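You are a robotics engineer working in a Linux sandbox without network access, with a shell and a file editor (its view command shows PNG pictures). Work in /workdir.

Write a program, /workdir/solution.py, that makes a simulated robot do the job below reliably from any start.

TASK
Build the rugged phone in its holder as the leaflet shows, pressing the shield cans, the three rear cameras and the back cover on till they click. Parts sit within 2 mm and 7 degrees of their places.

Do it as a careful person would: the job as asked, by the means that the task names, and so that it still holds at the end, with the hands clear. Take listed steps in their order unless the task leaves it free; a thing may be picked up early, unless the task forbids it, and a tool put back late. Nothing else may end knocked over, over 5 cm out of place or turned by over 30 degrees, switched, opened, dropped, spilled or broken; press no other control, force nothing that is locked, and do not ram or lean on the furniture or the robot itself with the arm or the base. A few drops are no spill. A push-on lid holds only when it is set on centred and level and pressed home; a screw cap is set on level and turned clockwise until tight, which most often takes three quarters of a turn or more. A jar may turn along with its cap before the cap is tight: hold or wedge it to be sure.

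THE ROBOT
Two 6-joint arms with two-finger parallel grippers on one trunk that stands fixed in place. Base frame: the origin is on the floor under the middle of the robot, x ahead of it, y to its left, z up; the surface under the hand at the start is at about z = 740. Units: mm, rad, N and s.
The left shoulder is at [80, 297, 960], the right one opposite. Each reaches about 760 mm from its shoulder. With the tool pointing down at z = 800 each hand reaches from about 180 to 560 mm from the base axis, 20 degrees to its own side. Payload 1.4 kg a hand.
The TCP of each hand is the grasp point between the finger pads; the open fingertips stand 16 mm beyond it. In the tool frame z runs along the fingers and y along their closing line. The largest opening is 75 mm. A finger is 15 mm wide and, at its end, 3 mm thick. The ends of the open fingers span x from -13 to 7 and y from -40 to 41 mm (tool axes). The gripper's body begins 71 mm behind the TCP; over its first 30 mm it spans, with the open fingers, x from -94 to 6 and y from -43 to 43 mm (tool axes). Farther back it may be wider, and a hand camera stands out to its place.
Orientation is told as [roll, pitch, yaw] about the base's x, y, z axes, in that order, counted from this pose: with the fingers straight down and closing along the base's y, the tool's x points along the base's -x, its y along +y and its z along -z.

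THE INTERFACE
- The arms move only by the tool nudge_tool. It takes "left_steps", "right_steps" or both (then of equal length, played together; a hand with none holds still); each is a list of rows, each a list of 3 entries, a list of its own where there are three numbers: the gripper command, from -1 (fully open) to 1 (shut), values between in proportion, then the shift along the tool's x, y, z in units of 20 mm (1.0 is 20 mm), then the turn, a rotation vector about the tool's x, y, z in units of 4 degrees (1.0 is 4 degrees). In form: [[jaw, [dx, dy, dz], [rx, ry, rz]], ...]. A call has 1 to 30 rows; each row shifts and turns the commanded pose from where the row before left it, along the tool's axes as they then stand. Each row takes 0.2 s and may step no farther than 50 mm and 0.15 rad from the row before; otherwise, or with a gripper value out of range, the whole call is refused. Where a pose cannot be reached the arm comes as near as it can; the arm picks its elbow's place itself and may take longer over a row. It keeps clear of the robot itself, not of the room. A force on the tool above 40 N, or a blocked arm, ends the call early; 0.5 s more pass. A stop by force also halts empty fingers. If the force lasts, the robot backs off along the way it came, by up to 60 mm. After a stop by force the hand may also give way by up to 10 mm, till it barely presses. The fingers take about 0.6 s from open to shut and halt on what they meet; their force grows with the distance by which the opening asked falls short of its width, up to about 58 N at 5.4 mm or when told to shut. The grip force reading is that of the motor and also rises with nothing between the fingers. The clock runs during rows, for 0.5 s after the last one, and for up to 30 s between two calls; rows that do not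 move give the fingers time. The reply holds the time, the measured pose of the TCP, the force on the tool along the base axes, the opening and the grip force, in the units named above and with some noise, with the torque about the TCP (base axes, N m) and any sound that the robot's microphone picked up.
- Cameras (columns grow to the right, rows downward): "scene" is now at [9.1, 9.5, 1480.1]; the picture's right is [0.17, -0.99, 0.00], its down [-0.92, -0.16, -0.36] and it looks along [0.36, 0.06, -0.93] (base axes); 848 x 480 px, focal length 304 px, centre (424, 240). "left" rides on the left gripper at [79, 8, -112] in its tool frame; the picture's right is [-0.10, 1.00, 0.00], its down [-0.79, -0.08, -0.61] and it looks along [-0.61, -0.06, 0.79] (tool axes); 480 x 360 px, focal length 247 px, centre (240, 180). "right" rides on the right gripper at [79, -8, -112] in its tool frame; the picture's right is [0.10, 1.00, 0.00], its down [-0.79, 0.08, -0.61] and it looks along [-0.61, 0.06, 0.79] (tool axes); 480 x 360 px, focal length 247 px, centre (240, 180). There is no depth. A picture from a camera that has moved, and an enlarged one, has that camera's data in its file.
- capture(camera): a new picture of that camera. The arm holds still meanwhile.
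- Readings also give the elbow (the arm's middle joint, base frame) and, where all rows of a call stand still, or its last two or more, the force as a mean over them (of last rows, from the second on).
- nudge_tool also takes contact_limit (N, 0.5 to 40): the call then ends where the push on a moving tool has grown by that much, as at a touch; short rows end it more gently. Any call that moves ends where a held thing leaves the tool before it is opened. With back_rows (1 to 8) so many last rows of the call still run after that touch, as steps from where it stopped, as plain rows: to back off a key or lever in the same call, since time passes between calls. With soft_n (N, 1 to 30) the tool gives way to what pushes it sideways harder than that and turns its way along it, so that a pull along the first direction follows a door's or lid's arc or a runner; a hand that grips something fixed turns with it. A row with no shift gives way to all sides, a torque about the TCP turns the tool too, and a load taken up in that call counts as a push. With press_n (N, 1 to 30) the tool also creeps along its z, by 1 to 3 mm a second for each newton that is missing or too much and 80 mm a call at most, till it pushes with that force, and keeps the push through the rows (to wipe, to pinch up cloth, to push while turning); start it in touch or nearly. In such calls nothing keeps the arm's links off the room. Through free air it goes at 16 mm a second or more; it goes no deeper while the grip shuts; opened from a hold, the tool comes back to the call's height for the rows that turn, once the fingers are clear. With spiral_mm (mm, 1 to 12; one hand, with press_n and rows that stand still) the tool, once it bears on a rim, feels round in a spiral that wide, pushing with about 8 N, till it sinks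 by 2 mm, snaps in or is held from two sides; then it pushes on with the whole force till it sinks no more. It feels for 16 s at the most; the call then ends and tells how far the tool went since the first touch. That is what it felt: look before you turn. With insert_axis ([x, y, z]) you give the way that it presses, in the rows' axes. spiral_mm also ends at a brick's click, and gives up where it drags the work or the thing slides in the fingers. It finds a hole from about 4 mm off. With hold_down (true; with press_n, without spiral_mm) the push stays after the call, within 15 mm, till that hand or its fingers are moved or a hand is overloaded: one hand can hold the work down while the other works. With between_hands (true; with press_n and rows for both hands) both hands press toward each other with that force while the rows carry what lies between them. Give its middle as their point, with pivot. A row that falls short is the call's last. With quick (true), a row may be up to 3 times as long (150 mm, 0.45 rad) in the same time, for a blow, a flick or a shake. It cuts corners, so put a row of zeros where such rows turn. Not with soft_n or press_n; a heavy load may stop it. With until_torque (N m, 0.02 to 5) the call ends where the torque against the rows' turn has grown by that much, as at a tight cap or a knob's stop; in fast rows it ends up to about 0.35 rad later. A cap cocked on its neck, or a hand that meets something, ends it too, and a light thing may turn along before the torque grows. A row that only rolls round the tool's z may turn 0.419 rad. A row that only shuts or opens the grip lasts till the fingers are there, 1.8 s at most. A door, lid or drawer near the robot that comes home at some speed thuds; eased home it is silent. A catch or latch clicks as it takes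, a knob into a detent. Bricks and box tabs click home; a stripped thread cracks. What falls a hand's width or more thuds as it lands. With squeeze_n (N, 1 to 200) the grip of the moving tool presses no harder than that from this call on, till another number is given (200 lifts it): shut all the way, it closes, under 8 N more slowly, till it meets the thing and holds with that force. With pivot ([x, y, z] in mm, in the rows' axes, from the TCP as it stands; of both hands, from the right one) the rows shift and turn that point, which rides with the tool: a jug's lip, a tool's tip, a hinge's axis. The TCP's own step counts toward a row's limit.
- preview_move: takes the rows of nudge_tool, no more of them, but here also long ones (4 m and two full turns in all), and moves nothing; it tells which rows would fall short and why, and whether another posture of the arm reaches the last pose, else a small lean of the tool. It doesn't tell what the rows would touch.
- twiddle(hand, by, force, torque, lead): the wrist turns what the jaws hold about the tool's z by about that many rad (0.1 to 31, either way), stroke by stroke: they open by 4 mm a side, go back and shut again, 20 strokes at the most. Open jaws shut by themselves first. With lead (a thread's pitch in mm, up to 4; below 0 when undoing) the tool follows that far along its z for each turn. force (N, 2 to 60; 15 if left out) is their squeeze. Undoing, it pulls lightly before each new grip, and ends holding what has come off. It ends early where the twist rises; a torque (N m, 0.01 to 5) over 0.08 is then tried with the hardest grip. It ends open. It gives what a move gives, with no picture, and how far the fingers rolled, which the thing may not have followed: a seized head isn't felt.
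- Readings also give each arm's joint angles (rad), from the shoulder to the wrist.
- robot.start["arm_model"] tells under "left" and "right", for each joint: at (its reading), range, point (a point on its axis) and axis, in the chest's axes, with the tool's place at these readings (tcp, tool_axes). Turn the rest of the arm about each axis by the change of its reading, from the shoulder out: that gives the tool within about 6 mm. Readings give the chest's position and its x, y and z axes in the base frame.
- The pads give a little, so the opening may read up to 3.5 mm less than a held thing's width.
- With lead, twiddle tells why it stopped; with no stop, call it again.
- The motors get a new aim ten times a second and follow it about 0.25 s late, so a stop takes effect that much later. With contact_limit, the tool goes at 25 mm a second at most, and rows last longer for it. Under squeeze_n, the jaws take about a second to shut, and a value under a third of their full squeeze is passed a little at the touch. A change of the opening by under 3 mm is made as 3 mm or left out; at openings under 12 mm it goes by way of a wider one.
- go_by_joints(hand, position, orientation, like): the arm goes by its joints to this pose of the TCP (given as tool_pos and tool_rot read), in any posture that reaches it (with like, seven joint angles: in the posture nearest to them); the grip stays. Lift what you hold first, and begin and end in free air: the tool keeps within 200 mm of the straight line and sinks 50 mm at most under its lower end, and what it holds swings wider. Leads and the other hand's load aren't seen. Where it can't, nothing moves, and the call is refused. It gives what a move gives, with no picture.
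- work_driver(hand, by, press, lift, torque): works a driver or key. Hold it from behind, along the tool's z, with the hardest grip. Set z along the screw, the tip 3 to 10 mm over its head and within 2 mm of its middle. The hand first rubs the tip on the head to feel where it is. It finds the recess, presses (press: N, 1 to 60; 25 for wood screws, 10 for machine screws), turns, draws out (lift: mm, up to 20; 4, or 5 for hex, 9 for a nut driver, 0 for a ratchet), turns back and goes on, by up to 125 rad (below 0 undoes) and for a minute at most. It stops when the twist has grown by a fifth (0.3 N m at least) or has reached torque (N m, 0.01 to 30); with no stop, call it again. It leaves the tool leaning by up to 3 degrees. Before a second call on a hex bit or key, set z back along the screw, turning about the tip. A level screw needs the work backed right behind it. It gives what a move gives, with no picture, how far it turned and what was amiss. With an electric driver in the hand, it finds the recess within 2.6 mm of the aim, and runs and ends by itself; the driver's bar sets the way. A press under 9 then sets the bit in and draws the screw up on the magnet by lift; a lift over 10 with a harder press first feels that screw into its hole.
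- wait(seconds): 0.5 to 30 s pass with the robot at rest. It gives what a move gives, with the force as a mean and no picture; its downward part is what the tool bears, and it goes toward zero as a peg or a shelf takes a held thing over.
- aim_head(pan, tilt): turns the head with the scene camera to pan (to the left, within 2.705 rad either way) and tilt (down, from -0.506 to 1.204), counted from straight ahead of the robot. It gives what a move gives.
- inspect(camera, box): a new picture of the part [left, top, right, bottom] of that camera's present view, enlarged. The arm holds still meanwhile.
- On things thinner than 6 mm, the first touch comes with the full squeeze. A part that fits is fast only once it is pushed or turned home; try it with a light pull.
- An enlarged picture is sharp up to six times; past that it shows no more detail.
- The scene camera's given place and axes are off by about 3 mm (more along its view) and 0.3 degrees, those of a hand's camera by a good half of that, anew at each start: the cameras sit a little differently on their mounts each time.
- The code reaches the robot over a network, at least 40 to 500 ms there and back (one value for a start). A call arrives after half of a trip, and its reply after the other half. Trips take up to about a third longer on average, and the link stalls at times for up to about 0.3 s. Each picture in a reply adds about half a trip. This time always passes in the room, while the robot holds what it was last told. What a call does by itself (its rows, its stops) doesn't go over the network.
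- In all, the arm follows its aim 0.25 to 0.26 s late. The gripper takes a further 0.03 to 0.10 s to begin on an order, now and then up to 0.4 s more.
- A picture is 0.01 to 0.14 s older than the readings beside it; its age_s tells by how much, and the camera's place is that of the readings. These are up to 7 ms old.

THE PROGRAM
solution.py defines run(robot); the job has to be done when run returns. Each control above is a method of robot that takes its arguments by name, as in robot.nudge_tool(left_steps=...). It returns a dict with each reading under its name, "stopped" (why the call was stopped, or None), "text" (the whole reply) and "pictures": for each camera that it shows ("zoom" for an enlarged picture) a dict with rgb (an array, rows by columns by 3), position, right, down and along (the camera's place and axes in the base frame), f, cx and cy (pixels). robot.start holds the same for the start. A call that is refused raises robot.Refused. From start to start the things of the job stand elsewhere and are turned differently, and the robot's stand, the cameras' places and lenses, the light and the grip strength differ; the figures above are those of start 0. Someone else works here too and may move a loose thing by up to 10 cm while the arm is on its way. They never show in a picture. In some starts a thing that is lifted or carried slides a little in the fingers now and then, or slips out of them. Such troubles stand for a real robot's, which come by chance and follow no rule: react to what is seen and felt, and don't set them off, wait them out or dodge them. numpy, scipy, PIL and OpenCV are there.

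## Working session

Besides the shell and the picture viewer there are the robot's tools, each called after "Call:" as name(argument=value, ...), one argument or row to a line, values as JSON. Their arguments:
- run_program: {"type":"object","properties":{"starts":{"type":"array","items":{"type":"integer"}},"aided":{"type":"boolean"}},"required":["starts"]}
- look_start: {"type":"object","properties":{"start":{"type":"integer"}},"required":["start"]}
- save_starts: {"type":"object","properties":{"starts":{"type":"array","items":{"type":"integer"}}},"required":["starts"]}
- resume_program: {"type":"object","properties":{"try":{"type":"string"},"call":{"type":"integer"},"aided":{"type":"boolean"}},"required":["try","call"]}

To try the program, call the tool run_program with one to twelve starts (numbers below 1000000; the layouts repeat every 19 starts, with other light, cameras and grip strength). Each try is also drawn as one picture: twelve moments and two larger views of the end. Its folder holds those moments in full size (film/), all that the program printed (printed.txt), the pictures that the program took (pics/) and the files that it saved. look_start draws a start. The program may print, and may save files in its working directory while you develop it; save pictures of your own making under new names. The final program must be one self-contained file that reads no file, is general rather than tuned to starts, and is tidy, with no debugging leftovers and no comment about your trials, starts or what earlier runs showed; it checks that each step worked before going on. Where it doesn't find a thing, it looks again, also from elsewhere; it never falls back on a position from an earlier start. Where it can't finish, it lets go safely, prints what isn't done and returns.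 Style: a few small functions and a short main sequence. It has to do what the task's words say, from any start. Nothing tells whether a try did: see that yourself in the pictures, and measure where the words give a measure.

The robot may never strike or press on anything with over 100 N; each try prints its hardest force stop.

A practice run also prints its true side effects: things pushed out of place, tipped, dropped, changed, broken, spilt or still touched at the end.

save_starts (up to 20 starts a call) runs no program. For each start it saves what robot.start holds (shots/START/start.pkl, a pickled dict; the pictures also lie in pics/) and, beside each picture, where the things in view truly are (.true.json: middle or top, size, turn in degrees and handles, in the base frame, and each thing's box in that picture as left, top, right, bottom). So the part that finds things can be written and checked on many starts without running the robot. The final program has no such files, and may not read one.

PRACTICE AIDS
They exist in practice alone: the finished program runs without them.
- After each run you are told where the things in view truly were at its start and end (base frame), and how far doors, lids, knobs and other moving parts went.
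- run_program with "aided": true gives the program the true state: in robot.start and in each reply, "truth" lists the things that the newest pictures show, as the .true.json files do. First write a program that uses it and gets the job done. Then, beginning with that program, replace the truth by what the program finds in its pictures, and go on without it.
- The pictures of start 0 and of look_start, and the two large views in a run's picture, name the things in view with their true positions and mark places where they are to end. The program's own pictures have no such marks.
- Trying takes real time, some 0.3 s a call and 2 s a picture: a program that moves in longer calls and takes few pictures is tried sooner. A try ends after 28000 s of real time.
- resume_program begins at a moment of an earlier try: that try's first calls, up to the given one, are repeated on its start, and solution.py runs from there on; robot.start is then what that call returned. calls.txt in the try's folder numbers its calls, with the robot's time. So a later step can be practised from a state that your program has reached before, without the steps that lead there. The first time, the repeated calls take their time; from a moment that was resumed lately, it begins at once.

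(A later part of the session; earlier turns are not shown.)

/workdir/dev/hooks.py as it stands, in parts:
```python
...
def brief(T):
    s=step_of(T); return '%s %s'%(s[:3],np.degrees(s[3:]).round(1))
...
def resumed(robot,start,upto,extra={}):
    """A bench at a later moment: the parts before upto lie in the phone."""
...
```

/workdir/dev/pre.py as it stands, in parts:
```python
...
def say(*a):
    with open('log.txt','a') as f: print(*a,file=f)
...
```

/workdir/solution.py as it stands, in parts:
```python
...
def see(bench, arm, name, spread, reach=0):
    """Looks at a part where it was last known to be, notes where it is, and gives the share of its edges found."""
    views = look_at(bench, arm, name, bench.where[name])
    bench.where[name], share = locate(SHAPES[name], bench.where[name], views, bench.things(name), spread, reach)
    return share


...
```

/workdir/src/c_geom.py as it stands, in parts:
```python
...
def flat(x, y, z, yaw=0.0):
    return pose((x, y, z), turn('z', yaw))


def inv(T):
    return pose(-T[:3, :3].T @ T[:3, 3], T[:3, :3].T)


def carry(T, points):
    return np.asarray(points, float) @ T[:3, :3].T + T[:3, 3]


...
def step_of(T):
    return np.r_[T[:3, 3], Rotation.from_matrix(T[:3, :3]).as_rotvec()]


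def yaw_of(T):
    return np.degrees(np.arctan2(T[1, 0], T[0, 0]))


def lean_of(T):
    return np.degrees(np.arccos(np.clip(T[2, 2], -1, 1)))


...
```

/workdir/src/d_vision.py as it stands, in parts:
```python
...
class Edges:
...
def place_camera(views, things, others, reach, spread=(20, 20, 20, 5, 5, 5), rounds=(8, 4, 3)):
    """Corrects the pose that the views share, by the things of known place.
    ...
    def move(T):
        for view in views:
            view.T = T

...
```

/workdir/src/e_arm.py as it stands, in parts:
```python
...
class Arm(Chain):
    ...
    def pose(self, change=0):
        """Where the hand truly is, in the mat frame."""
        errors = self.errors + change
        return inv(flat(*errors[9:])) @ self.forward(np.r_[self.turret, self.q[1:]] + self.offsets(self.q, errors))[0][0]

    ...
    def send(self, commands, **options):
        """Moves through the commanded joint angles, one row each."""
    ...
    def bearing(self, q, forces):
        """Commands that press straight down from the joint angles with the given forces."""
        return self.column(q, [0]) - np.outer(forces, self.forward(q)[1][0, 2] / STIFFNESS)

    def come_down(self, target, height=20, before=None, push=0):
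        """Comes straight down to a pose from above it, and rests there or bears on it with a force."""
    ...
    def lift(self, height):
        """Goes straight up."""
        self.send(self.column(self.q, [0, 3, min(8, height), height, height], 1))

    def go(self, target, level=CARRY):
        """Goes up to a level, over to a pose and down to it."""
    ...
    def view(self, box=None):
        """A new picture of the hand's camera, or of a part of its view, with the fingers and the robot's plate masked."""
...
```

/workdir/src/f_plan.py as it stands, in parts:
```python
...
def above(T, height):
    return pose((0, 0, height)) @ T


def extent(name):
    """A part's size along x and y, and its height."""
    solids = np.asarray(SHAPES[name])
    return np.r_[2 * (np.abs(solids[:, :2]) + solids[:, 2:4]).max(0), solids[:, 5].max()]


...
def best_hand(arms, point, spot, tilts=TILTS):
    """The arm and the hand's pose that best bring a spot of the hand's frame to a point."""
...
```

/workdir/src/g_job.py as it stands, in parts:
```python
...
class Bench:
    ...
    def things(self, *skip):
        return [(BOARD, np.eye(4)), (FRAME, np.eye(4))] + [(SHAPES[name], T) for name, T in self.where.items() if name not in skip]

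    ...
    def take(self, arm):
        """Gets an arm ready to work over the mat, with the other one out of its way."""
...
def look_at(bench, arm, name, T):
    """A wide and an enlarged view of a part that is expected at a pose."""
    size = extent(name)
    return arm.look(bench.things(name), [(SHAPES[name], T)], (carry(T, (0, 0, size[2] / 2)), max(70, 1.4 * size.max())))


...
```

```bash
cd /workdir && cat src/g_job.py dev/e14.py dev/hooks.py dev/pre.py dev/t17.py dev/mk.sh
```

```text
# ---------------------------------------------------------------- finding

# How far a part may be from where it is expected, along and about its axes.
RESTING, LOOSE = (3, 3, 0.05, 0.3, 0.3, 8), (6, 6, 6, 12, 12, 8)
HELD, SLID = (0.4, 0.15, 0.2, 0.7, 1.5, 1), (4, 0.15, 3, 0.7, 8, 1)
STATIONS = [np.array([x, y, 0]) for x in (-150, 0) for y in (-260, -90, 90, 260)]


class Bench:
    """The arms, and what lies where in the mat frame."""

    def __init__(self, robot):
        self.robot, self.arms = robot, [Arm(robot, side) for side in ('left', 'right')]
        self.where = {name: flat(x, y, FOAM, yaw) for name, (x, y, _, _, yaw) in KIT.items()}

    def things(self, *skip):
        return [(BOARD, np.eye(4)), (FRAME, np.eye(4))] + [(SHAPES[name], T) for name, T in self.where.items() if name not in skip]

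    def goal(self, name):
        place, base = PARTS[name][:2]
        return (self.where[base] if base else np.eye(4)) @ pose(place)

    def take(self, arm):
        """Gets an arm ready to work over the mat, with the other one out of its way."""
        for other in self.arms:
            if other is not arm:
                other.park()
        if not arm.calibrated:
            calibrate(self, arm)


def find_mat(bench):
    """Finds the mat with the scene camera, or else with a hand's, and tells the arms where it is."""
    for camera, lean in (('scene', 0.1), ('scene', 0.5), ('left', 4), ('right', 4)):
        picture = bench.robot.capture(camera=camera)['pictures'][camera]
        view = View(picture, camera_pose(picture))
        guess = search(BOARD + FRAME, view, [], (480, 0, 748), 420, 0.3, 3)[1]
        mat, share = locate(BOARD + FRAME, guess, [view], [], (10, 10, 1, lean, lean, 2))
        say('mat', camera, mat[:3, 3], round(yaw_of(mat), 2), round(share, 2))
        for arm in bench.arms:
            arm.park()
        if share > 0.35:
            for arm in bench.arms:
                arm.errors[9:] = *mat[:3, 3], yaw_of(mat)
            return
    raise Failed('the mat is not in sight')


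def calibrate(bench, arm):
    """Takes an arm's first bearings from high up, then checks its camera's mount over bare mat."""
    point = np.array([-60, 130 if arm.side == 'left' else -130, 90])
    hand, arm.jaw = best_hand([arm], point, (0, 0, 0))[1], 75
    arm.go(hand)
    arm.look(bench.things())
    say('first look', arm.side, round(arm.share, 2), arm.errors)
    hand = pose((0, 0, 36), hand[:3, :3])
    eye, tips = carry(hand, arm.mount[:3, 3]), carry(hand, FINGERTIPS)
    behind = np.vstack([eye + (tip - eye) * eye[2] / (eye[2] - tip[2]) + patch((40, 36), 8) for tip in tips])
    spots = [spot for spot in sorted(SPOTS, key=lambda spot: np.linalg.norm(spot - point)) if bare(bench.things(), spot + behind)]
    hands = [pose(spot) @ hand for spot in spots]
    for k in np.argsort(strain(arm, hands).round(), kind='stable')[:12:3]:
        arm.go(hands[k])
        arm.look(bench.things())
        if arm.calibrate():
            say('mount', arm.side, hands[k][:3, 3], step_of(inv(arm.camera) @ arm.mount)[:3], round(arm.share, 2))
            arm.look(bench.things())
            return
    raise Failed('the fingertips are not clear in the pictures')


def look_at(bench, arm, name, T):
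    """A wide and an enlarged view of a part that is expected at a pose."""
    size = extent(name)
    return arm.look(bench.things(name), [(SHAPES[name], T)], (carry(T, (0, 0, size[2] / 2)), max(70, 1.4 * size.max())))


def survey(bench, name, point):
    """Looks down round a point from high up. Gives the score and the pose of the best match for a part."""
    arm, hand = best_hand(bench.arms, point, (35, 0, -210))
    bench.take(arm)
    arm.jaw = 75
    arm.go(hand)
    view = arm.look(bench.things(), close=(point, 380))[1]
    score, T = search(SHAPES[name], view, bench.things(), point, 160, 1.3, 6)
    ray = T[:3, 3] - view.T[:3, 3]
    return score, pose(ray / ray[2] * max(heights(bench.things(), T[None, :3, 3])[0], 0)) @ T


def examine(bench, name, guess, last):
    """Looks at a loose part from two sides and gives its pose: of those that look alike, the one nearest to its last."""
    arm, hand = best_hand(bench.arms, guess[:3, 3], (-10, 0, -55))
    bench.take(arm)
    arm.jaw, views, solids, others = 75, [], SHAPES[name], bench.things()
    for s in SIDES:
        aside = hand @ pose((0, 40 * s, 0))
        arm.go(aside if strain(arm, [aside])[0] < np.inf else hand)
        views += look_at(bench, arm, name, guess)
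    starts = [guess @ pose(rotation=turn('xyz', *lean, yaw)) for lean in ((0, 0), (20, 0), (-20, 0), (0, 9), (0, -9)) for yaw in (0, 180)]
    found = [locate(solids, T, views[1::2], others, LOOSE, 15) for T in starts]
    T = max(found, key=lambda match: match[1] + evidence(solids, match[0], views[1::2], others))[0]
    found = [locate(solids, T @ flat(0, 0, 0, yaw), views, others, LOOSE) for yaw in range(0, 360, 90)]
    T, share = max(found, key=lambda match: match[1] - abs(yaw_of(inv(last) @ match[0])) / 3000)
    say('   examined', name, np.array([t[1] for t in found]), T[:3, 3], round(yaw_of(T), 1), 'lean', round(lean_of(T), 1), 'evidence', round(evidence(solids, T, views[1::2], others), 2))
    if share < 0.35 or evidence(solids, T, views[1::2], others) < max(0.05, 0.8 - share):
        raise Lost('this is not the ' + name)
    ground = heights(others, carry(T, patch(extent(name)[:2] - 2, 4))).max()
    if lean_of(T) < 3 + 40 / extent(name).max() and abs(T[2, 3] - ground) < 1.5:
        T, share = locate(solids, flat(*T[:2, 3], ground, yaw_of(T)), views, others, RESTING)
        say('   level', round(share, 2), T[:3, 3], round(yaw_of(T), 1))
    return T


def find(bench, name, last):
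    """Searches for a part till it has been seen closely: round its last place first, then all over the mat."""
    bench.where.pop(name, None)
    near = last[:3, 3] * (1, 1, 0)
    for point in sorted([near, *STATIONS], key=lambda point: np.linalg.norm(point - near)):
        with suppress(Failed):
            score, guess = survey(bench, name, point)
            say('  search', name, point, round(score, 3), guess[:3, 3], round(yaw_of(guess)))
            if score > 0.12:
                bench.where[name] = examine(bench, name, guess, last)
                return
    raise Failed('the %s is not to be found' % name)


# ---------------------------------------------------------------- handling

def see(bench, arm, name, spread, reach=0):
    """Looks at a part where it was last known to be, notes where it is, and gives the share of its edges found."""
    views = look_at(bench, arm, name, bench.where[name])
    bench.where[name], share = locate(SHAPES[name], bench.where[name], views, bench.things(name), spread, reach)
    return share


def pick(bench, grip):
    """Takes a part into the hand."""
    arm, name = grip.arm, grip.name
    bench.take(arm)
    arm.jaw = min(grip.width + grip.gaps[0], 75)
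    arm.go(above(bench.where[name] @ grip.hand, 14))
    for attempt in range(7):
        share = see(bench, arm, name, RESTING, 4)
        if share < 0.45:
            raise Lost('the %s is not where it was' % name)
        target = bench.where[name] @ grip.hand
        for again in range(5):
            off, high = step_of(inv(target) @ arm.pose()), arm.pose()[2, 3] - target[2, 3]
            say('  pick', attempt, again, 'share', round(share, 2), round(arm.share, 2), 'off', off[:3], np.degrees(off[3:]), 'dz', round(high, 2))
            if abs(high) < 0.45 + 0.05 * attempt and abs(off[0]) < 1.2 and abs(off[1]) < 2:
                break
            arm.come_down(target)
        if not again:
            break
    arm.grip(0, squeeze_n=30)
    off = step_of(inv(grip.axes) @ grip.hand @ inv(arm.pose()) @ bench.where[name] @ grip.axes)
    say('  gripped', round(arm.width, 2), 'of', grip.width, 'in hand', off[:3], np.degrees(off[3:]))
    if not -3.5 < arm.width - grip.width < 1:
        raise Lost('the fingers missed the ' + name)
    # The fingers have centred the part between them, and squared it unless it is round.
    arm.held = inv(grip.hand) @ grip.axes @ step_pose(off * (1, 0, 1, 1, 1, name in ROUND)) @ inv(grip.axes)
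    del bench.where[name]


def see_held(bench, grip):
    """Looks at the part in the hand and gives its pose in the hand."""
    arm, name = grip.arm, grip.name
    views = look_at(bench, arm, name, arm.pose() @ arm.held)
    T, share = locate(SHAPES[name], arm.pose() @ arm.held, views, bench.things(), HELD, 0, grip.axes)
    slid, better = locate(SHAPES[name], arm.pose() @ arm.held, views, bench.things(), SLID, 8, grip.axes)
    say('    held share', round(share, 2), round(arm.share, 2), brief(inv(arm.pose() @ arm.held @ grip.axes) @ T @ grip.axes), 'free', round(better, 2), brief(inv(arm.pose() @ arm.held @ grip.axes) @ slid @ grip.axes), 'width', round(arm.width, 2))
    if better > max(share + 0.12, 0.45):
        say('    SLID', round(share, 2), round(better, 2), brief(inv(arm.pose() @ arm.held @ grip.axes) @ slid @ grip.axes))
        T, arm.held = slid, inv(arm.pose()) @ slid
    return inv(arm.pose()) @ T


def put(bench, grip, goal):
    """Carries the held part to a goal, sets it down there and lets go."""
    arm, name = grip.arm, grip.name
    rim = max(heights(bench.things(), carry(goal, patch(extent(name)[:2] + 6, 1.5))).max() - goal[2, 3], 0)
    arm.go(above(goal @ inv(arm.held), rim + 6), CARRY + max(PARTS[name][3] - 3, 0))
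    seen, arm.snapped = see_held(bench, grip), False
    for attempt in range(8):
        arm.come_down(above(goal @ inv(seen), 0.5), 18 + rim, push=4)
        seen = see_held(bench, grip)
        off = inv(goal) @ arm.pose() @ seen
        say('  down', attempt, 'rim', round(rim, 1), 'seen', brief(off), 'F', arm.force, 'snapped', arm.snapped)
        if off[2, 3] < (1.9 if name in CLICKS else 1.5) and (np.abs(off[:2, 3]).max() < 1.4 or goal[2, 3] < 1):
            break
    else:
        raise Failed('the %s does not go in' % name)
    bench.where[name], arm.held = arm.pose() @ seen, None
    arm.send(arm.bearing(arm.q, [1, 0]))
    arm.grip(min(grip.width + grip.gaps[1], 75))
    arm.lift(14)
    share = see(bench, arm, name, (0.5, 0.5, 0.2, 2, 2, 3))
    say('  left', round(share, 2), brief(inv(goal) @ bench.where[name]))


def press(bench, name):
    """Presses on a part with the shut fingers, harder and harder, till it clicks."""
    goal = bench.goal(name)
    arm, hand = best_hand(bench.arms, carry(goal, (0, 0, extent(name)[2])), (-5, 0, 0))
    bench.take(arm)
    arm.jaw, arm.snapped = 0, False
    arm.go(above(hand, 10))
    look_at(bench, arm, name, bench.where[name])
    arm.come_down(hand, push=3)
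    q = arm.q
    try:
        for force in (8, 12, 16, 20, 24, 28, 32, 36):
            arm.send(arm.bearing(q, [force - 2, force, force]))
            say('  press', arm.side, force, arm.pose()[:3, 3] - hand[:3, 3], 'F', arm.force, arm.snapped)
            if arm.snapped:
                break
        arm.send(arm.bearing(q, [force / 2, 0]))
    except Stopped as why:
        say('  stopped', why, arm.snapped)
    arm.lift(14)
    bench.where[name] = goal
    share = see(bench, arm, name, (0.5, 0.5, 0.2, 2, 2, 3))
    say('  pressed', round(share, 2), brief(inv(goal) @ bench.where[name]))


def move(bench, name, goal):
    """Takes a part to a goal, in as many legs as it needs. Tells whether it has clicked in there."""
    for _ in range(3):
        grip, place = plan(bench.arms, name, bench.where[name], goal, bench.things(name))
        say(name, grip.arm.side, grip.yaw, grip.tilt, 'cost', round(grip.cost, 2), grip.gaps, '' if place is goal else ('via', place[:3, 3], yaw_of(place)), 'clock', grip.arm.reply['clock'])
        pick(bench, grip)
        put(bench, grip, place)
        if place is goal:
            return grip.arm.snapped
    raise Failed('the %s does not get to its place' % name)


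def fit_part(bench, name):
    """Puts one part into the phone."""
    for other, T in list(bench.where.items()):
        if other != name and lean_of(T) > 3 and (heights([(SHAPES[name], bench.where[name])], carry(T, patch(extent(other)[:2] + 4, 3))) > 0).any():
            say('clearing', other)
            move(bench, other, free_place(bench, other))
    for attempt in range(4):
        try:
            if not move(bench, name, bench.goal(name)) and name in CLICKS:
                press(bench, name)
            return
        except Failed as why:
            say('FAILED', name, why, [(arm.side, arm.width, arm.held is not None) for arm in bench.arms])
            for arm in bench.arms:
                if arm.held is not None:
                    bench.where[name], arm.held = arm.pose() @ arm.held, None
                    say('  held at', bench.where[name][:3, 3], arm.reply['text'][-300:])
                    if arm.width > 2.5:
                        raise
            find(bench, name, bench.where[name])
    raise Failed('the %s is not in its place' % name)


def free_place(bench, name):
    """A bare place on the mat where a part can be laid down from where it is."""
    return stopover(bench.arms, name, bench.where[name], bench.goal(name), bench.things(name))[2]
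def run(robot):
    t=time.time(); bench=Bench(robot)
    find_mat(bench)
    last=bench.where.pop('camera bracket')
    find(bench,'back cover',pose((-120,0,0)))
    find(bench,'camera bracket',last)
    try:
        for name in PARTS:
            fit_part(bench,name)
            say('DONE',name,round(time.time()-t))
    except Failed as why:
        say('GAVE UP',why); print('gave up',why)
    for arm in bench.arms: arm.park()
import time
def draw(view,edges,s=2,reach=3):
    im=cv2.resize(view.rgb.astype(np.uint8)[...,::-1],None,fx=s,fy=s,interpolation=cv2.INTER_CUBIC)
    m=cv2.resize(view.free,im.shape[1::-1],interpolation=cv2.INTER_NEAREST)==0
    im[m]=im[m]//2+np.array([60,0,60],np.uint8)
    for e in edges:
        if not len(e.points): continue
        f,st=peaks(e.responses(reach),np.zeros(len(e.points)),1.0)
        for p,ok in zip(view.pixels(e.points),(st>.35)&(abs(f)<1.2)):
            cv2.circle(im,tuple(np.rint(((p+.5)*s-.5)*16).astype(int)),16,(0,255,0) if ok else (0,0,255),-1,cv2.LINE_AA,4)
    return im
_locate=locate; COUNT=[0]
def locate(solids,guess,views,others,spread,reach=0,axes=np.eye(4)):
    T,share=_locate(solids,guess,views,others,spread,reach,axes)
    if spread is LOOSE and reach or spread[0]==4: return T,share
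    COUNT[0]+=1
    name=[n for n in SHAPES if SHAPES[n] is solids]
    pickle.dump(dict(name=name,guess=guess,T=T,share=share,spread=spread,reach=reach,axes=axes,others=[(np.asarray(s,np.float32),t) for s,t in others],views=[dict(jpg=cv2.imencode('.png',v.rgb.astype(np.uint8))[1],f=v.f,centre=v.centre,enlarged=v.enlarged,free=cv2.imencode('.png',v.free)[1],T=v.T) for v in views]),open('loc%03d.pkl'%COUNT[0],'wb'))
    with open('log.txt','a') as f: f.write('[%d]'%COUNT[0])
    return T,share
def brief(T):
    s=step_of(T); return '%s %s'%(s[:3],np.degrees(s[3:]).round(1))
_search=search
def search(solids,view,known,*a):
    COUNT[0]+=1; v=view
    pickle.dump(dict(name=[n for n in SHAPES if SHAPES[n] is solids],args=a,others=[(np.asarray(s,np.float32),t) for s,t in known],views=[dict(jpg=cv2.imencode('.png',v.rgb.astype(np.uint8))[1],f=v.f,centre=v.centre,enlarged=True,free=cv2.imencode('.png',v.free)[1],T=v.T)]),open('loc%03d.pkl'%COUNT[0],'wb'))
    with open('log.txt','a') as f: f.write('[%d]'%COUNT[0])
    return _search(solids,view,known,*a)
def resumed(robot,start,upto,extra={}):
    """A bench at a later moment: the parts before upto lie in the phone."""
    first=pickle.load(open('/workdir/shots/%d/start.pkl'%(start%19),'rb'))
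    now=dict(robot.start); now['arm_model']=first['arm_model']; pics={}
    for side in ('left','right'):
        pics[side]=robot.capture(camera=side)['pictures'][side]
    now['pictures']=pics
    now.update({k:v for k,v in robot.wait(seconds=0.5).items() if k!='pictures'}); robot.start=now
    bench=Bench(robot)
    for arm in bench.arms: arm.errors[9:12]=*ORG[start%19],748; arm.jaw=arm.width
    bench.where.pop('camera bracket')
    for name in list(PARTS)[:list(PARTS).index(upto) if upto else None]: bench.where[name]=bench.goal(name)
    bench.where.update(extra)
    return bench
import pickle
ORG={0:(410,86),1:(560,-64),2:(510,-14),3:(410,-14),4:(460,86),5:(460,86),6:(510,-14),7:(460,86),8:(460,36),9:(510,86),10:(410,86),11:(460,-14),12:(560,136),13:(410,86),14:(510,36),15:(510,-14),16:(460,36),17:(510,136),18:(510,86)}
np.set_printoptions(precision=2,suppress=True,linewidth=200)
def say(*a):
    with open('log.txt','a') as f: print(*a,file=f)
def kit_things(skip=()):
    return [(BOARD,np.eye(4)),(FRAME,np.eye(4))]+[(SHAPES[n],flat(k[0],k[1],FOAM,k[4])) for n,k in KIT.items() if n in SHAPES and n not in skip and n!='camera bracket']
def true_origin(robot):
    t={x['name']:x for x in robot.start['truth']}
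    k=[n for n in ('earpiece','main board','loudspeaker','charging coil','sim reader','large camera','port guard') if n in t][0]
    O=np.array(t[k]['centre'])-[*KIT[k][:2],0]; O[2]=748
    return O
exec(open('/workdir/dev/lib.py').read())
BR={0:(-194,197,-20),1:(-154,355,93),2:(-156,341,157),3:(-171,247,78),4:(-81,145,175),5:(-22,338,-64),6:(-215,200,-35),7:(-178,342,118),8:(-161,260,-106),9:(-172,184,122),10:(-201,140,-126),11:(-170,285,-139),12:(-19,315,120),13:(-190,258,178),14:(-46,177,73),15:(-161,295,136),16:(-176,339,47),17:(-179,203,135),18:(-182,219,-129)}
class Fake:
    def __init__(s,n): s.start=pickle.load(open('/workdir/shots/%d/start.pkl'%n,'rb'))
    def go_by_joints(s,**k): return s.start
def fake_arms(n):
    r=Fake(n); arms=[Arm(r,'left'),Arm(r,'right')]
    for a in arms: a.errors[9:12]=[*ORG[n],748]
    return arms
if __name__=='__main__':
  for n in map(int,sys.argv[1:]):
    arms=fake_arms(n); where={k:flat(x,y,FOAM,yaw) for k,(x,y,_,_,yaw) in KIT.items()}
    where['camera bracket']=flat(*BR[n][:2],3*(n in(4,9))+6*(n==14),BR[n][2]+90); where['back cover']=flat(-150,0,0,37*n)
    out=[]; t=time.time()
    for name in PARTS:
        place,base=PARTS[name][:2]; goal=(where[base] if base else np.eye(4))@pose(place)
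        things=[(BOARD,np.eye(4)),(FRAME,np.eye(4))]+[(SHAPES[k],T) for k,T in where.items() if k!=name]
        txt=name[:9]+':'
        for leg in range(3):
            try: g,to=plan(arms,name,where[name],goal,things)
            except Failed as e: txt+='FAIL'; where[name]=goal; break
            txt+='%s%d/%d c%.1f g%g,%g'%(g.arm.side[0],g.yaw,g.tilt,g.cost,*g.gaps); where[name]=to
            if to is goal: break
            txt+=' VIA(%d,%d,%d) '%(*to[:2,3],yaw_of(to))
        out.append(txt)
    print(n,round(time.time()-t),' | '.join(out))
#!/bin/bash
cd /workdir; cat src/[a-x]_*.py dev/pre.py dev/hooks.py dev/$1.py > solution.py
```

```bash
cd /workdir && sed -i 's/^class Fake:/class Fake:\n    Refused=KeyError/' dev/t17.py && python3 dev/t17.py 0 3 10 13 1 12; cat dev/lib.py dev/e15.py dev/lg.sh
```

```text
0 5 main boar:l0/5 c0.2 g22,12 | headphone:l270/5 c0.6 g22,12 | earpiece:l270/5 c0.5 g22,8 | selfie ca:l270/5 c0.2 g22,12 | long shie:l0/5 c0.2 g22,12 | short shi:l0/5 c0.2 g22,12 | large cam:l0/5 c0.2 g22,12 | medium ca:l0/0 c0.4 g22,12 | small cam:l0/0 c0.4 g22,12 | camera br:l0/0 c3.2 g22,12 | loudspeak:r90/5 c0.2 g22,12 | vibration:r0/5 c0.2 g22,12 | sim reade:r0/10 c0.2 g22,12 | charge po:r90/5 c0.2 g22,12 | port guar:r0/5 c0.2 g22,12 | far anten:r90/25 c1.8 g22,12 | near ante:r90/5 c0.2 g22,12 | battery:r90/10 c0.4 g22,12 | charging :l0/5 c0.2 g22,12 | back cove:l270/5 c0.2 g22,12
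3 6 main boar:l0/5 c0.2 g22,12 | headphone:l270/5 c0.2 g22,12 | earpiece:l270/5 c0.5 g22,8 | selfie ca:l270/5 c0.2 g22,12 | long shie:l0/5 c0.2 g22,12 | short shi:l0/5 c0.2 g22,12 | large cam:l0/5 c0.2 g22,12 | medium ca:l0/0 c0.4 g22,12 | small cam:l0/0 c0.4 g22,12 | camera br:l180/0 c2.4 g22,12 VIA(-160,240,75) l0/5 c0.2 g22,12 | loudspeak:r90/5 c0.2 g22,12 | vibration:r0/5 c0.2 g22,12 | sim reade:r0/5 c0.2 g22,12 | charge po:r90/5 c0.2 g22,12 | port guar:r0/5 c0.2 g22,12 | far anten:r90/5 c0.2 g22,12 | near ante:r90/5 c0.2 g22,12 | battery:r90/5 c0.2 g22,12 | charging :r0/5 c0.2 g22,12 | back cove:l270/0 c0.4 g22,12
10 5 main boar:l0/5 c0.2 g22,12 | headphone:l270/5 c0.6 g22,12 | earpiece:l270/5 c0.5 g22,8 | selfie ca:l270/5 c0.2 g22,12 | long shie:l0/5 c0.2 g22,12 | short shi:l0/5 c0.2 g22,12 | large cam:l0/5 c0.2 g22,12 | medium ca:l0/0 c0.4 g22,12 | small cam:l0/0 c0.4 g22,12 | camera br:l0/0 c2.4 g22,12 | loudspeak:r90/5 c0.2 g22,12 | vibration:r0/5 c0.2 g22,12 | sim reade:r0/10 c0.2 g22,12 | charge po:r90/5 c0.2 g22,12 | port guar:r0/5 c0.2 g22,12 | far anten:r90/25 c1.8 g22,12 | near ante:r90/5 c0.2 g22,12 | battery:r90/10 c0.4 g22,12 | charging :l0/5 c0.2 g22,12 | back cove:l270/5 c0.2 g22,12
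13 5 main boar:l0/5 c0.2 g22,12 | headphone:l270/5 c0.6 g22,12 | earpiece:l270/5 c0.5 g22,8 | selfie ca:l270/5 c0.2 g22,12 | long shie:l0/5 c0.2 g22,12 | short shi:l0/5 c0.2 g22,12 | large cam:l0/5 c0.2 g22,12 | medium ca:l0/0 c0.4 g22,12 | small cam:l0/0 c0.4 g22,12 | camera br:l0/15 c3.9 g22,12 | loudspeak:r90/5 c0.2 g22,12 | vibration:r0/5 c0.2 g22,12 | sim reade:r0/10 c0.2 g22,12 | charge po:r90/5 c0.2 g22,12 | port guar:r0/5 c0.2 g22,12 | far anten:r90/25 c1.8 g22,12 | near ante:r90/5 c0.2 g22,12 | battery:r90/10 c0.3 g22,12 | charging :l0/5 c0.2 g22,12 | back cove:l270/5 c0.2 g22,12
1 11 main boar:l0/30 c4.0 g22,12 | headphone:l0/20 c1.0 g22,12 VIA(0,200,0) l270/30 c2.9 g22,12 | earpiece:l270/40 c7.1 g22,8 | selfie ca:l0/35 c7.4 g22,3.5 | long shie:l0/30 c3.8 g22,12 | short shi:l180/5 c0.2 g22,12 VIA(-60,140,59) r0/30 c2.9 g22,12 | large cam:l0/25 c3.2 g22,12 | medium ca:l0/30 c3.2 g22,12 | small cam:l0/35 c4.9 g22,5 | camera br:l180/5 c0.2 g22,12 VIA(-160,240,59) r0/30 c2.9 g22,12 | loudspeak:r0/20 c1.7 g22,5 | vibration:r0/20 c1.0 g22,12 | sim reade:r0/20 c1.3 g22,12 | charge po:r90/20 c1.0 g22,12 | port guar:r0/15 c0.5 g22,12 | far anten:r0/30 c9.3 g22,3.5 | near ante:r90/10 c0.4 g22,12 | battery:r90/30 c3.4 g22,12 | charging :r0/20 c1.0 g22,12 | back cove:l270/10 c0.2 g22,12 VIA(-140,20,0) r90/35 c4.2 g22,12
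12 10 main boar:l0/10 c0.3 g22,12 | headphone:l0/25 c1.8 g22,12 VIA(0,200,0) l270/5 c0.2 g22,12 | earpiece:l270/20 c1.3 g22,8 | selfie ca:l0/20 c3.6 g22,3.5 | long shie:l0/10 c0.2 g22,12 | short shi:l0/15 c0.7 g22,12 | large cam:l0/5 c0.2 g22,12 | medium ca:l0/15 c0.5 g22,12 | small cam:l0/15 c1.2 g22,5 | camera br:l180/10 c0.2 g22,12 VIA(-160,240,105) l0/10 c0.5 g22,12 | loudspeak:r0/40 c5.7 g22,12 | vibration:r15/40 c5.7 g22,12 | sim reade:r0/10 c0.2 g22,12 VIA(-60,-180,0) l0/25 c1.8 g22,12 | charge po:l270/35 c4.2 g22,12 | port guar:l270/40 c5.7 g22,12 | far anten:r0/10 c0.2 g22,12 VIA(-60,-180,-45) l0/20 c4.8 g22,3.5 | near ante:r0/5 c0.2 g22,12 VIA(-120,-120,0) l270/10 c0.2 g22,12 | battery:r90/40 c8.8 g22,12 VIA(-140,-100,-90) l90/0 c2.7 g12,12 | charging :l0/15 c0.5 g22,12 | back cove:l270/20 c1.6 g22,12
import glob,json,pickle,os,sys,time
for f in sorted(glob.glob('/workdir/src/[a-x]_*.py')): exec(compile(open(f).read(),f,'exec'))
np.set_printoptions(precision=2,suppress=True,linewidth=160)
ORG={0:(410,86),1:(560,-64),2:(510,-14),3:(410,-14),4:(460,86),5:(460,86),6:(510,-14),7:(460,86),8:(460,36),9:(510,86),10:(410,86),11:(460,-14),12:(560,136),13:(410,86),14:(510,36),15:(510,-14),16:(460,36),17:(510,136),18:(510,86)}
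def loadpic(f):
    f=f.replace('.png','').replace('.json','')
    c=json.load(open(f+'.json')); c['rgb']=cv2.imread(f+'.png')[...,::-1].copy(); return c
def loadview(f,start):
    c=loadpic(f); v=View(c,pose(-np.array([*ORG[start%19],748.]))@camera_pose(c)); v.name=f; return v
def kit_things(skip=()):
    return [(BOARD,np.eye(4)),(FRAME,np.eye(4))]+[(SHAPES[n],flat(k[0],k[1],FOAM,k[4])) for n,k in KIT.items() if n in SHAPES and n not in skip and n!='camera bracket']
def draw(view,edges,s=2,reach=3):
    im=cv2.resize(view.rgb.astype(np.uint8)[...,::-1],None,fx=s,fy=s,interpolation=cv2.INTER_CUBIC)
    m=cv2.resize(view.free,im.shape[1::-1],interpolation=cv2.INTER_NEAREST)==0
    im[m]=im[m]//2+np.array([60,0,60],np.uint8)
    for e in edges:
        if not len(e.points): continue
        f,st=peaks(e.responses(reach),np.zeros(len(e.points)),1.0)
        for p,ok in zip(view.pixels(e.points),(st>.35)&(abs(f)<1.2)):
            cv2.circle(im,tuple(np.rint(((p+.5)*s-.5)*16).astype(int)),16,(0,255,0) if ok else (0,0,255),-1,cv2.LINE_AA,4)
    return im
def sheet(ims,cols,out):
    h=max(i.shape[0] for i in ims); w=max(i.shape[1] for i in ims)
    M=np.zeros((-(-len(ims)//cols)*h,cols*w,3),np.uint8)
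    for k,i in enumerate(ims): M[k//cols*h:k//cols*h+i.shape[0],k%cols*w:k%cols*w+i.shape[1]]=i
    cv2.imwrite(out,M)
def rectify(v,T,x0,x1,y0,y1,s=8,grid=5,gain=1.):
    # picture right = +x, up = +y in the frame T
    xs=np.arange(x0,x1,1/s)+.5/s; ys=np.arange(y1,y0,-1/s)-.5/s
    P=np.stack(np.broadcast_arrays(xs[None,:],ys[:,None],0.),-1)
    im=np.clip(v.sample(v.pixels(carry(T,P)))*gain,0,255).astype(np.uint8)[...,::-1].copy()
    for x in range(int(np.ceil(x0/grid))*grid,int(x1)+1,grid):
        for y in range(int(np.ceil(y0/grid))*grid,int(y1)+1,grid):
            cv2.circle(im,(int((x-x0)*s),int((y1-y)*s)),1,(0,255,0) if x%10 or y%10 else (0,0,255),-1)
        if x%10==0: cv2.putText(im,str(x),(int((x-x0)*s)-8,12),0,0.4,(0,255,255),1)
    for y in range(int(np.ceil(y0/10))*10,int(y1)+1,10): cv2.putText(im,str(y),(0,int((y1-y)*s)+4),0,0.4,(0,255,255),1)
    return im
def say(*a):
    if VERBOSE: print(*a)
VERBOSE=True
def brief(T):
    s=step_of(T); return '%s %s'%(s[:3],np.degrees(s[3:]).round(1))
def run(robot):
    A=Arm(robot,'left'); rng=np.random.default_rng(1); out=[]
    A.go(hand_pose((330,297,860),0,0))
    while len(out)<260:
        H=hand_pose((rng.uniform(170,330),rng.uniform(100,460),750+rng.choice([0,0,14,50,120,210])),rng.uniform(-100,100),rng.choice([0,5,10,20,30]))
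        cam=(H@A.mount)[:3,3]
        if cam[0]>200 or not strain(A,[H])[0]<np.inf: continue
        s=step_of(TIPS@inv(A.aim)@H@inv(TIPS))
        r=robot.preview_move(left_steps=[[-1,list(s[:3]/20),list(np.degrees(s[3:])/4)]])
        out.append((H,cam,A.angles(H)[0][0],r['text']))
    pickle.dump(out,open('prev.pkl','wb'))
#!/bin/bash
# short log of a run
sed 's/np.float64//g; s/\(\[[0-9]*\]\)*\(\[[0-9]*\]\)/\2/' /workdir/runs/$1/log.txt | grep -v -E "${2:-first look|tips|^  pick|held share|DONE}" | cut -c1-${3:-150}
```

```bash
cd /workdir && tail -40 runs/029_start14/log.txt | cut -c1-250; tail -45 runs/029_start14/calls.txt | cut -c1-160; ls runs/029_start14 | grep -v loc
```

```text
[140]  pick 0 0 share 0.82 0.77 off [ 4.48  0.2  12.91] [-0.23 -0.22 -0.26] dz 13.59
  pick 0 1 share 0.82 0.77 off [ 0.55 -0.11 -0.35] [-0.01  0.18  0.02] dz -0.09
[141]  pick 1 0 share 0.93 0.76 off [ 0.29 -0.2  -0.4 ] [-0.08  0.55 -0.05] dz -0.23
[142]  gripped 53.0 of 54 share 0.84 in hand [-0.06 -0.51  0.18] [0.7 0.1 0. ]
[143]    held share 0.84 0.68 slid [-0.    0.21  0.14] [-0.5  0.   0.1] width 53.0
[144]    held share 0.94 0.65 slid [ 0.05 -0.11  0.06] [-0.3  0.   0.1] width 53.0
  down 0 rim 9.9 seen [0.46 0.28 0.13] [ 0.6 -0.  -0. ] F [4.4 3.  5.9] snapped False
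[145]  left 0.86 [0.35 0.13 0.14] [ 0.6 -0.1 -0.2]
DONE battery 1067
charging coil left 270 20 cost 1.04 [22, 12]  clock 615.9
[146]  pick 0 0 share 0.66 0.82 off [ 3.69  0.89 14.77] [ 0.37 -0.09 -0.05] dz 15.14
  pick 0 1 share 0.66 0.82 off [-0.51 -0.4   1.24] [ 0.03  0.42 -0.05] dz 1.0
  pick 0 2 share 0.66 0.82 off [0.82 1.06 0.67] [-0.05 -0.26  0.07] dz 0.91
  pick 0 3 share 0.66 0.82 off [-0.04 -0.1   0.39] [-0.26 -0.21 -0.04] dz 0.35
[147]  pick 1 0 share 0.65 0.81 off [-0.14 -0.41  0.44] [-0.21 -0.07 -0.21] dz 0.37
[148]  gripped 40.6 of 41.6 share 0.65 in hand [ 0.08  0.13 -0.37] [0.1 0.2 0.2]
[149]    held share 0.73 0.63 slid [-0.01  0.15  0.09] [ 0.1  0.2 -0.1] width 40.6
[150]    held share 0.88 0.62 slid [-0.18  0.45  0.43] [ 0.7  0.2 -0. ] width 40.6
  down 0 rim 3.0 seen [-0.49  0.25  0.49] [ 0.2  0.3 -0.1] F [-3.6  1.1  4.2] snapped False
[151]  left 0.83 [0.46 0.24 0.51] [ 0.1  0.4 -0.1]
DONE charging coil 1137
back cover right 90 30 cost 2.88 [22, 12]  clock 964.5
[152]  pick 0 0 share 0.82 0.82 off [12.01  0.5  12.34] [-0.23  0.12 -0.56] dz 16.71
  pick 0 1 share 0.82 0.82 off [0.06 0.14 0.07] [ 0.27  0.24 -0.23] dz 0.09
[153]  pick 1 0 share 0.76 0.81 off [ 0.26 -0.25 -0.02] [0.55 0.37 0.42] dz 0.12
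[154]  gripped 24.2 of 25.5 share 0.57 in hand [-1.66 -0.42 -0.16] [ 0.1 -0.3 -0.4]
[155]    held share 0.82 0.88 slid [ 1.37  0.17 -0.2 ] [ 0.2 -3.4  0.2] width 25.2
[156]    held share 0.66 0.87 slid [ 1.18 -0.17  0.1 ] [-0.4 -0.7  0.3] width 25.2
    SLID 0.87 [ 1.9   0.26 -1.07] [ 0.  -0.3  0.1]
  down 0 rim 12.6 seen [ 3.24 -0.42  0.09] [ 0.3  2.7 -0.1] F [-1.6 -0.6  5. ] snapped False
[157]  left 0.9 [3.4  0.38 0.13] [ 0.3  2.  -0.1]
  press left 8 [-0.21  0.01  0.18] F [-2.6  0.4 10.1] False
  press left 12 [-0.58 -0.16 -0.78] F [-0.4 -0.5 15. ] False
  press left 16 [-0.55 -0.32 -2.28] F [ 0.8 -0.8 18.9] False
  press left 20 [-1.46 -0.61 -2.94] F [-2.1  0.7 21.2] False
  press left 24 [-3.33  0.08 -5.39] F [-2.6  1.3 25.4] False
  press left 28 [-5.12  0.72 -9.4 ] F [-0.1 -0.1 27.8] False
  stopped stopped in row 3 (left hand): the arm was blocked (hand on something outside); the commanded pose is now the measured one False
[158]  pressed 0.47 [1.   0.85 0.26] [ 0.3 -2.4 -1.2]
DONE back cover 1240
664 1025.4 s nudge_tool
665 1025.6 s capture
666 1026.0 s inspect
667 1029.4 s nudge_tool
668 1029.5 s capture
669 1029.9 s inspect
670 1032.1 s nudge_tool
671 1032.2 s capture
672 1032.6 s inspect
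673 1034.7 s nudge_tool
674 1035.6 s go_by_joints
675 1041.5 s nudge_tool
676 1041.6 s capture
677 1042.1 s inspect
678 1046.5 s nudge_tool
679 1046.7 s capture
680 1047.1 s inspect
681 1048.7 s nudge_tool
682 1050.0 s nudge_tool
683 1051.7 s nudge_tool
684 1051.8 s capture
685 1052.4 s inspect
686 1053.8 s go_by_joints
687 1060.5 s nudge_tool
688 1062.0 s nudge_tool
689 1062.9 s go_by_joints
690 1069.5 s nudge_tool
691 1070.5 s nudge_tool
692 1070.6 s capture
693 1071.1 s inspect
694 1075.5 s nudge_tool
695 1076.7 s nudge_tool
696 1078.0 s nudge_tool
697 1079.3 s nudge_tool
698 1080.5 s nudge_tool
699 1081.8 s nudge_tool
700 1083.1 s nudge_tool
701 1084.3 s nudge_tool
702 1085.2 s go_by_joints
703 1086.9 s nudge_tool
704 1087.0 s capture
705 1087.5 s inspect
706 1088.9 s go_by_joints
707 1095.6 s nudge_tool
708 1096.5 s nudge_tool
calls.txt
film
film.png
log.txt
pics
printed.txt
solution.py
```

View /workdir/runs/029_start14/film.png

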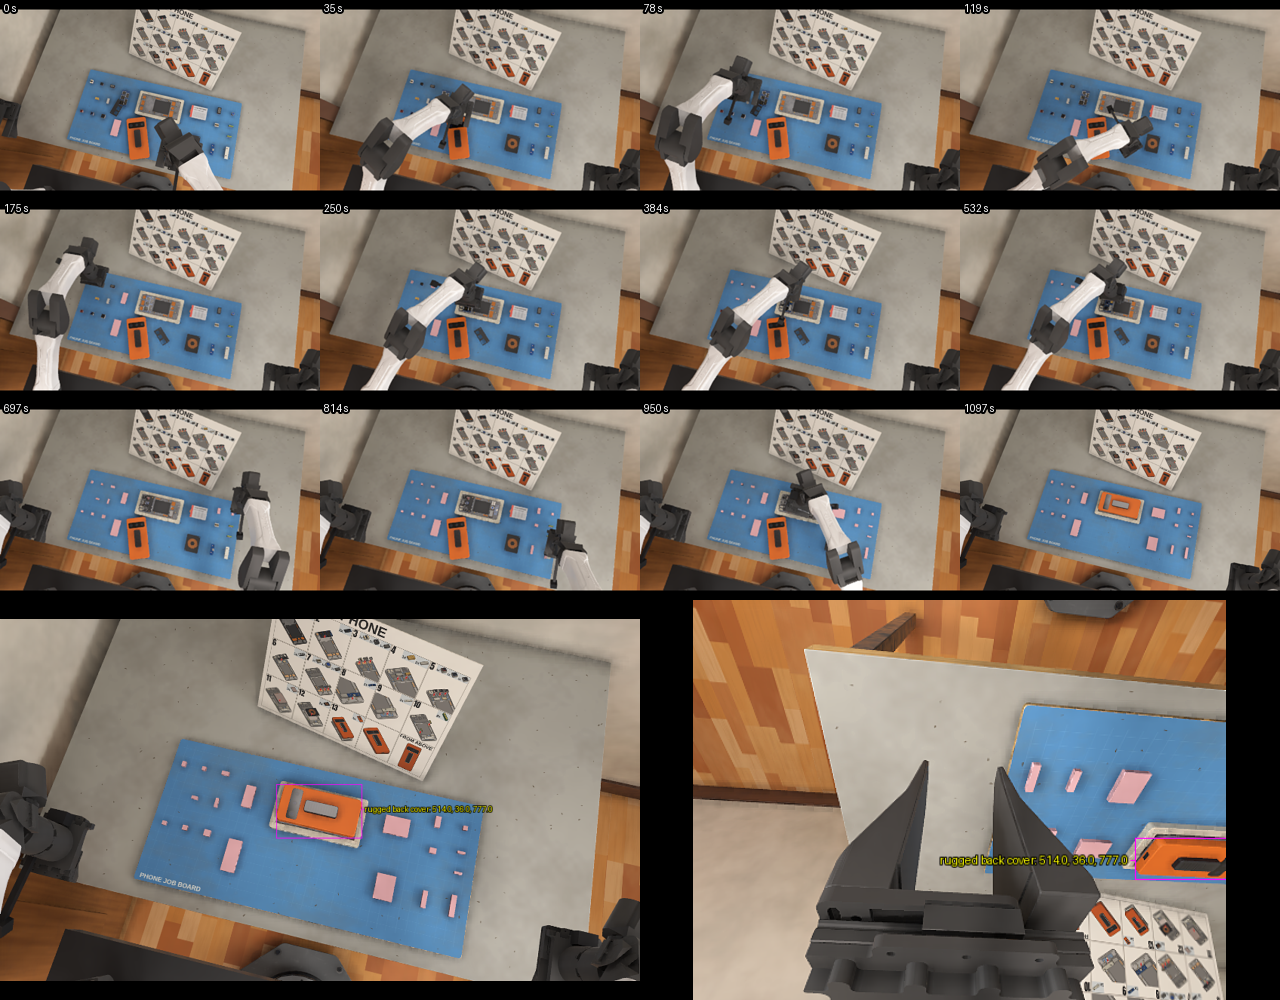

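```bash
cd /workdir && cat runs/029_start14/printed.txt | tail -30; sed -n 650,665p runs/029_start14/calls.txt; cat dev/show.py dev/s2.py; python3 dev/show.py 029_start14 155 158; ls v
```

```text
650 999.3 s nudge_tool
651 999.5 s capture
652 1000.0 s inspect
653 1001.5 s nudge_tool
654 1003.3 s nudge_tool
655 1004.9 s nudge_tool
656 1005.1 s capture
657 1005.6 s inspect
658 1007.9 s nudge_tool
659 1008.7 s go_by_joints
660 1015.5 s nudge_tool
661 1016.6 s nudge_tool
662 1017.4 s go_by_joints
663 1024.1 s nudge_tool
664 1025.4 s nudge_tool
665 1025.6 s capture
# usage: show.py run n1 n2 ... : draws the located part in the saved views
exec(open('/workdir/dev/lib.py').read())
def loadloc(run,n):
    d=pickle.load(open(glob.glob('/workdir/runs/%s/loc%03d.pkl'%(run if '_' in run else run+'*',int(n)))[0],'rb')); vs=[]
    for v in d['views']:
        w=View(dict(rgb=cv2.imdecode(v['jpg'],1),f=v['f'],cx=v['centre'][0]+.5,cy=v['centre'][1]+.5),v['T'],v.get('enlarged',v['f']>300)); w.free=cv2.imdecode(v['free'],0); vs.append(w)
    d['views']=vs; return d
if __name__=='__main__':
    ims=[]; a=sys.argv[2:]; wide='-w' in a; plain='-p' in a; env='-e' in a
    for n in [x for x in a if x[0]!='-']:
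        d=loadloc(sys.argv[1],n)
        for v in d['views'] if wide else d['views'][-1:]:
            es=[] if plain else [Edges(v,[(SHAPES[d['name'][0]],d['T'])],d['others'])]+([Edges(v,d['others'],[(SHAPES[d['name'][0]],d['T'])])] if env else [])
            im=draw(v,es,s=640/v.rgb.shape[1]); cv2.putText(im,'%s %s %.2f'%(n,d['name'][0],d['share']),(5,18),0,.6,(0,255,255),2); ims.append(im)
    sheet(ims,min(len(ims),2 if len(ims)<5 else 3),'/workdir/v/a.png')
# usage: s2.py run_start:n ... draws both zoom views
exec(open('/workdir/dev/show.py').read().split("if __name__")[0])
ims=[]
for a in sys.argv[1:]:
    r,n=a.split(':'); d=loadloc(r,n)
    for v in d['views'][1::2]:
        im=draw(v,[Edges(v,[(SHAPES[d['name'][0]],d['T'])],d['others'])],s=1); cv2.putText(im,'%s %.2f'%(a,d['share']),(5,18),0,.5,(0,255,255),1); ims.append(im)
sheet(ims,min(len(ims),4 if len(ims)>4 else 2),'/workdir/v/a.png')
a.png
b.png
l0.png
l1.png
l10.png
l2.png
l3.png
m0.png
m1.png
```

View /workdir/v/a.png

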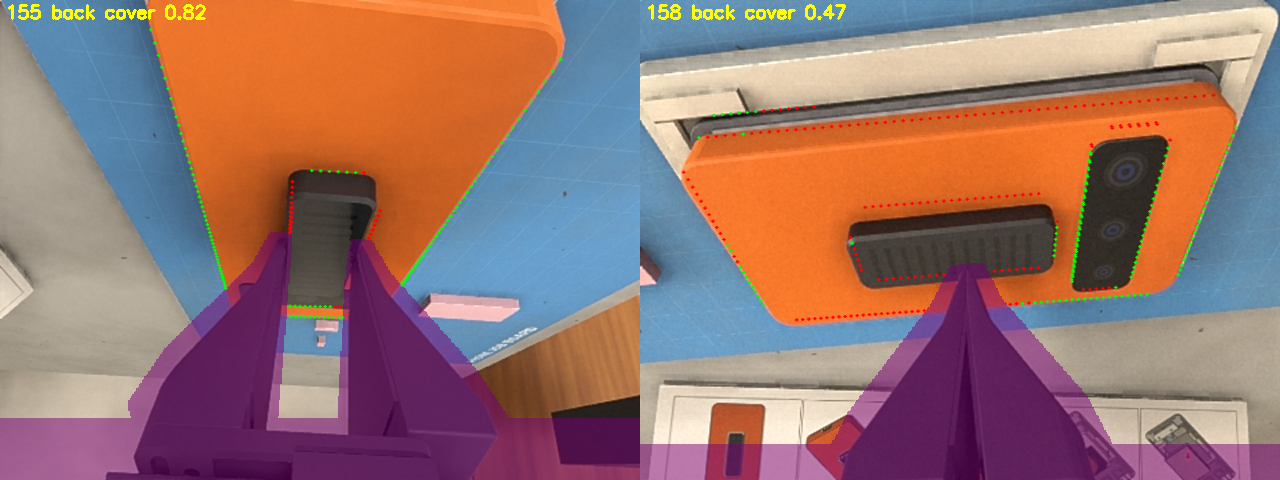

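```bash
cd /workdir && cat > dev/e16.py <<'EOF'
def run(robot):
    bench=resumed(robot,14,'back cover',{'back cover':flat(-152.3,57.1,0,-69.9)})
    name='back cover'
    move(bench,name,bench.goal(name))
    goal = bench.goal(name)
    arm, hand = best_hand(bench.arms, carry(goal, (0, 0, extent(name)[2])), (-5, 0, 0))
    say('hand',arm.side,yaw_of(hand),lean_of(hand))
    bench.take(arm)
    arm.jaw, arm.snapped = 0, False
    arm.go(above(hand, 10))
    look_at(bench, arm, name, bench.where[name])
    arm.come_down(hand, push=3)
    q = arm.q
    try:
        for force in (4, 8, 12, 16, 20, 24, 28, 32, 36):
            arm.send(arm.bearing(q, [force - 2, force, force]))
            p=arm.pose()[:3,3]-hand[:3,3]; lag=step_of(inv(arm.reading)@arm.aim)
            views=look_at(bench, arm, name, bench.where[name]) if 0 else [arm.view()]
            sh,_=place_camera(views,bench.things(),(),0)
            say('  press', arm.side, force, p, 'seen', (views[0].T@inv(arm.mount))[:3,3]-hand[:3,3], round(sh,2), 'lag',lag[:3],np.degrees(lag[3:]), 'F', arm.force, arm.snapped)
            if arm.snapped:
                break
        arm.send(arm.bearing(q, [force / 2, 0]))
    except Stopped as why:
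        say('  stopped', why, arm.snapped, arm.reply['text'])
    arm.lift(14)
    share = see(bench, arm, name, (2, 2, 1, 2, 2, 3),5)
    say('  pressed', round(share, 2), brief(inv(goal) @ bench.where[name]))
EOF
dev/mk.sh e16
```

```text
(no output)
```

Call:
resume_program(
  try="029_start14",
  call=657,
  aided=true,
)

```text
start 14: the program ran to its end; ended at 1123 s after 77 calls; force stops 0; side effects: none; picture: runs/031_start14/film.png
truly, at the start (base frame, mm): earpiece middle [553.0, 261.0, 759.0], turned 0.0 degrees; selfie camera middle [553.0, 311.0, 759.0], turned -90.0 degrees; headphone socket middle [553.0, 358.0, 759.0], turned -90.0 degrees; loudspeaker middle [553.0, -219.0, 759.0], turned -90.0 degrees; vibration motor middle [553.0, -279.0, 759.0], turned -90.0 degrees; sim reader middle [488.0, -219.0, 759.0], turned 0.0 degrees; antenna strip middle [498.0, -279.0, 759.0], turned -90.0 degrees; antenna strip middle [453.0, -279.0, 759.0], turned -90.0 degrees; main board middle [513.0, 196.0, 758.0], turned -90.0 degrees; camera bracket middle [464.0, 213.0, 756.0], turned 73.0 degrees; charge port board middle [383.0, -219.0, 758.0], turned -90.0 degrees; port guard middle [383.0, -279.0, 759.0], turned -90.0 degrees; flat battery middle [523.0, -132.0, 760.0], turned -90.0 degrees; charging coil middle [388.0, -134.0, 758.0], turned -90.0 degrees; long shield can middle [483.0, 261.0, 758.0], turned -90.0 degrees; short shield can middle [483.0, 311.0, 758.0], turned 0.0 degrees
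truly, at the end (base frame, mm): rugged back cover middle [510.0, 36.0, 775.0], turned -90.0 degrees; rugged phone frame middle [510.0, 36.0, 767.0], turned -90.0 degrees; phone job board middle [448.0, 36.0, 752.0], turned -90.0 degrees; rugged phone leaflet middle [781.0, 11.0, 873.0], turned -103.0 degrees
```

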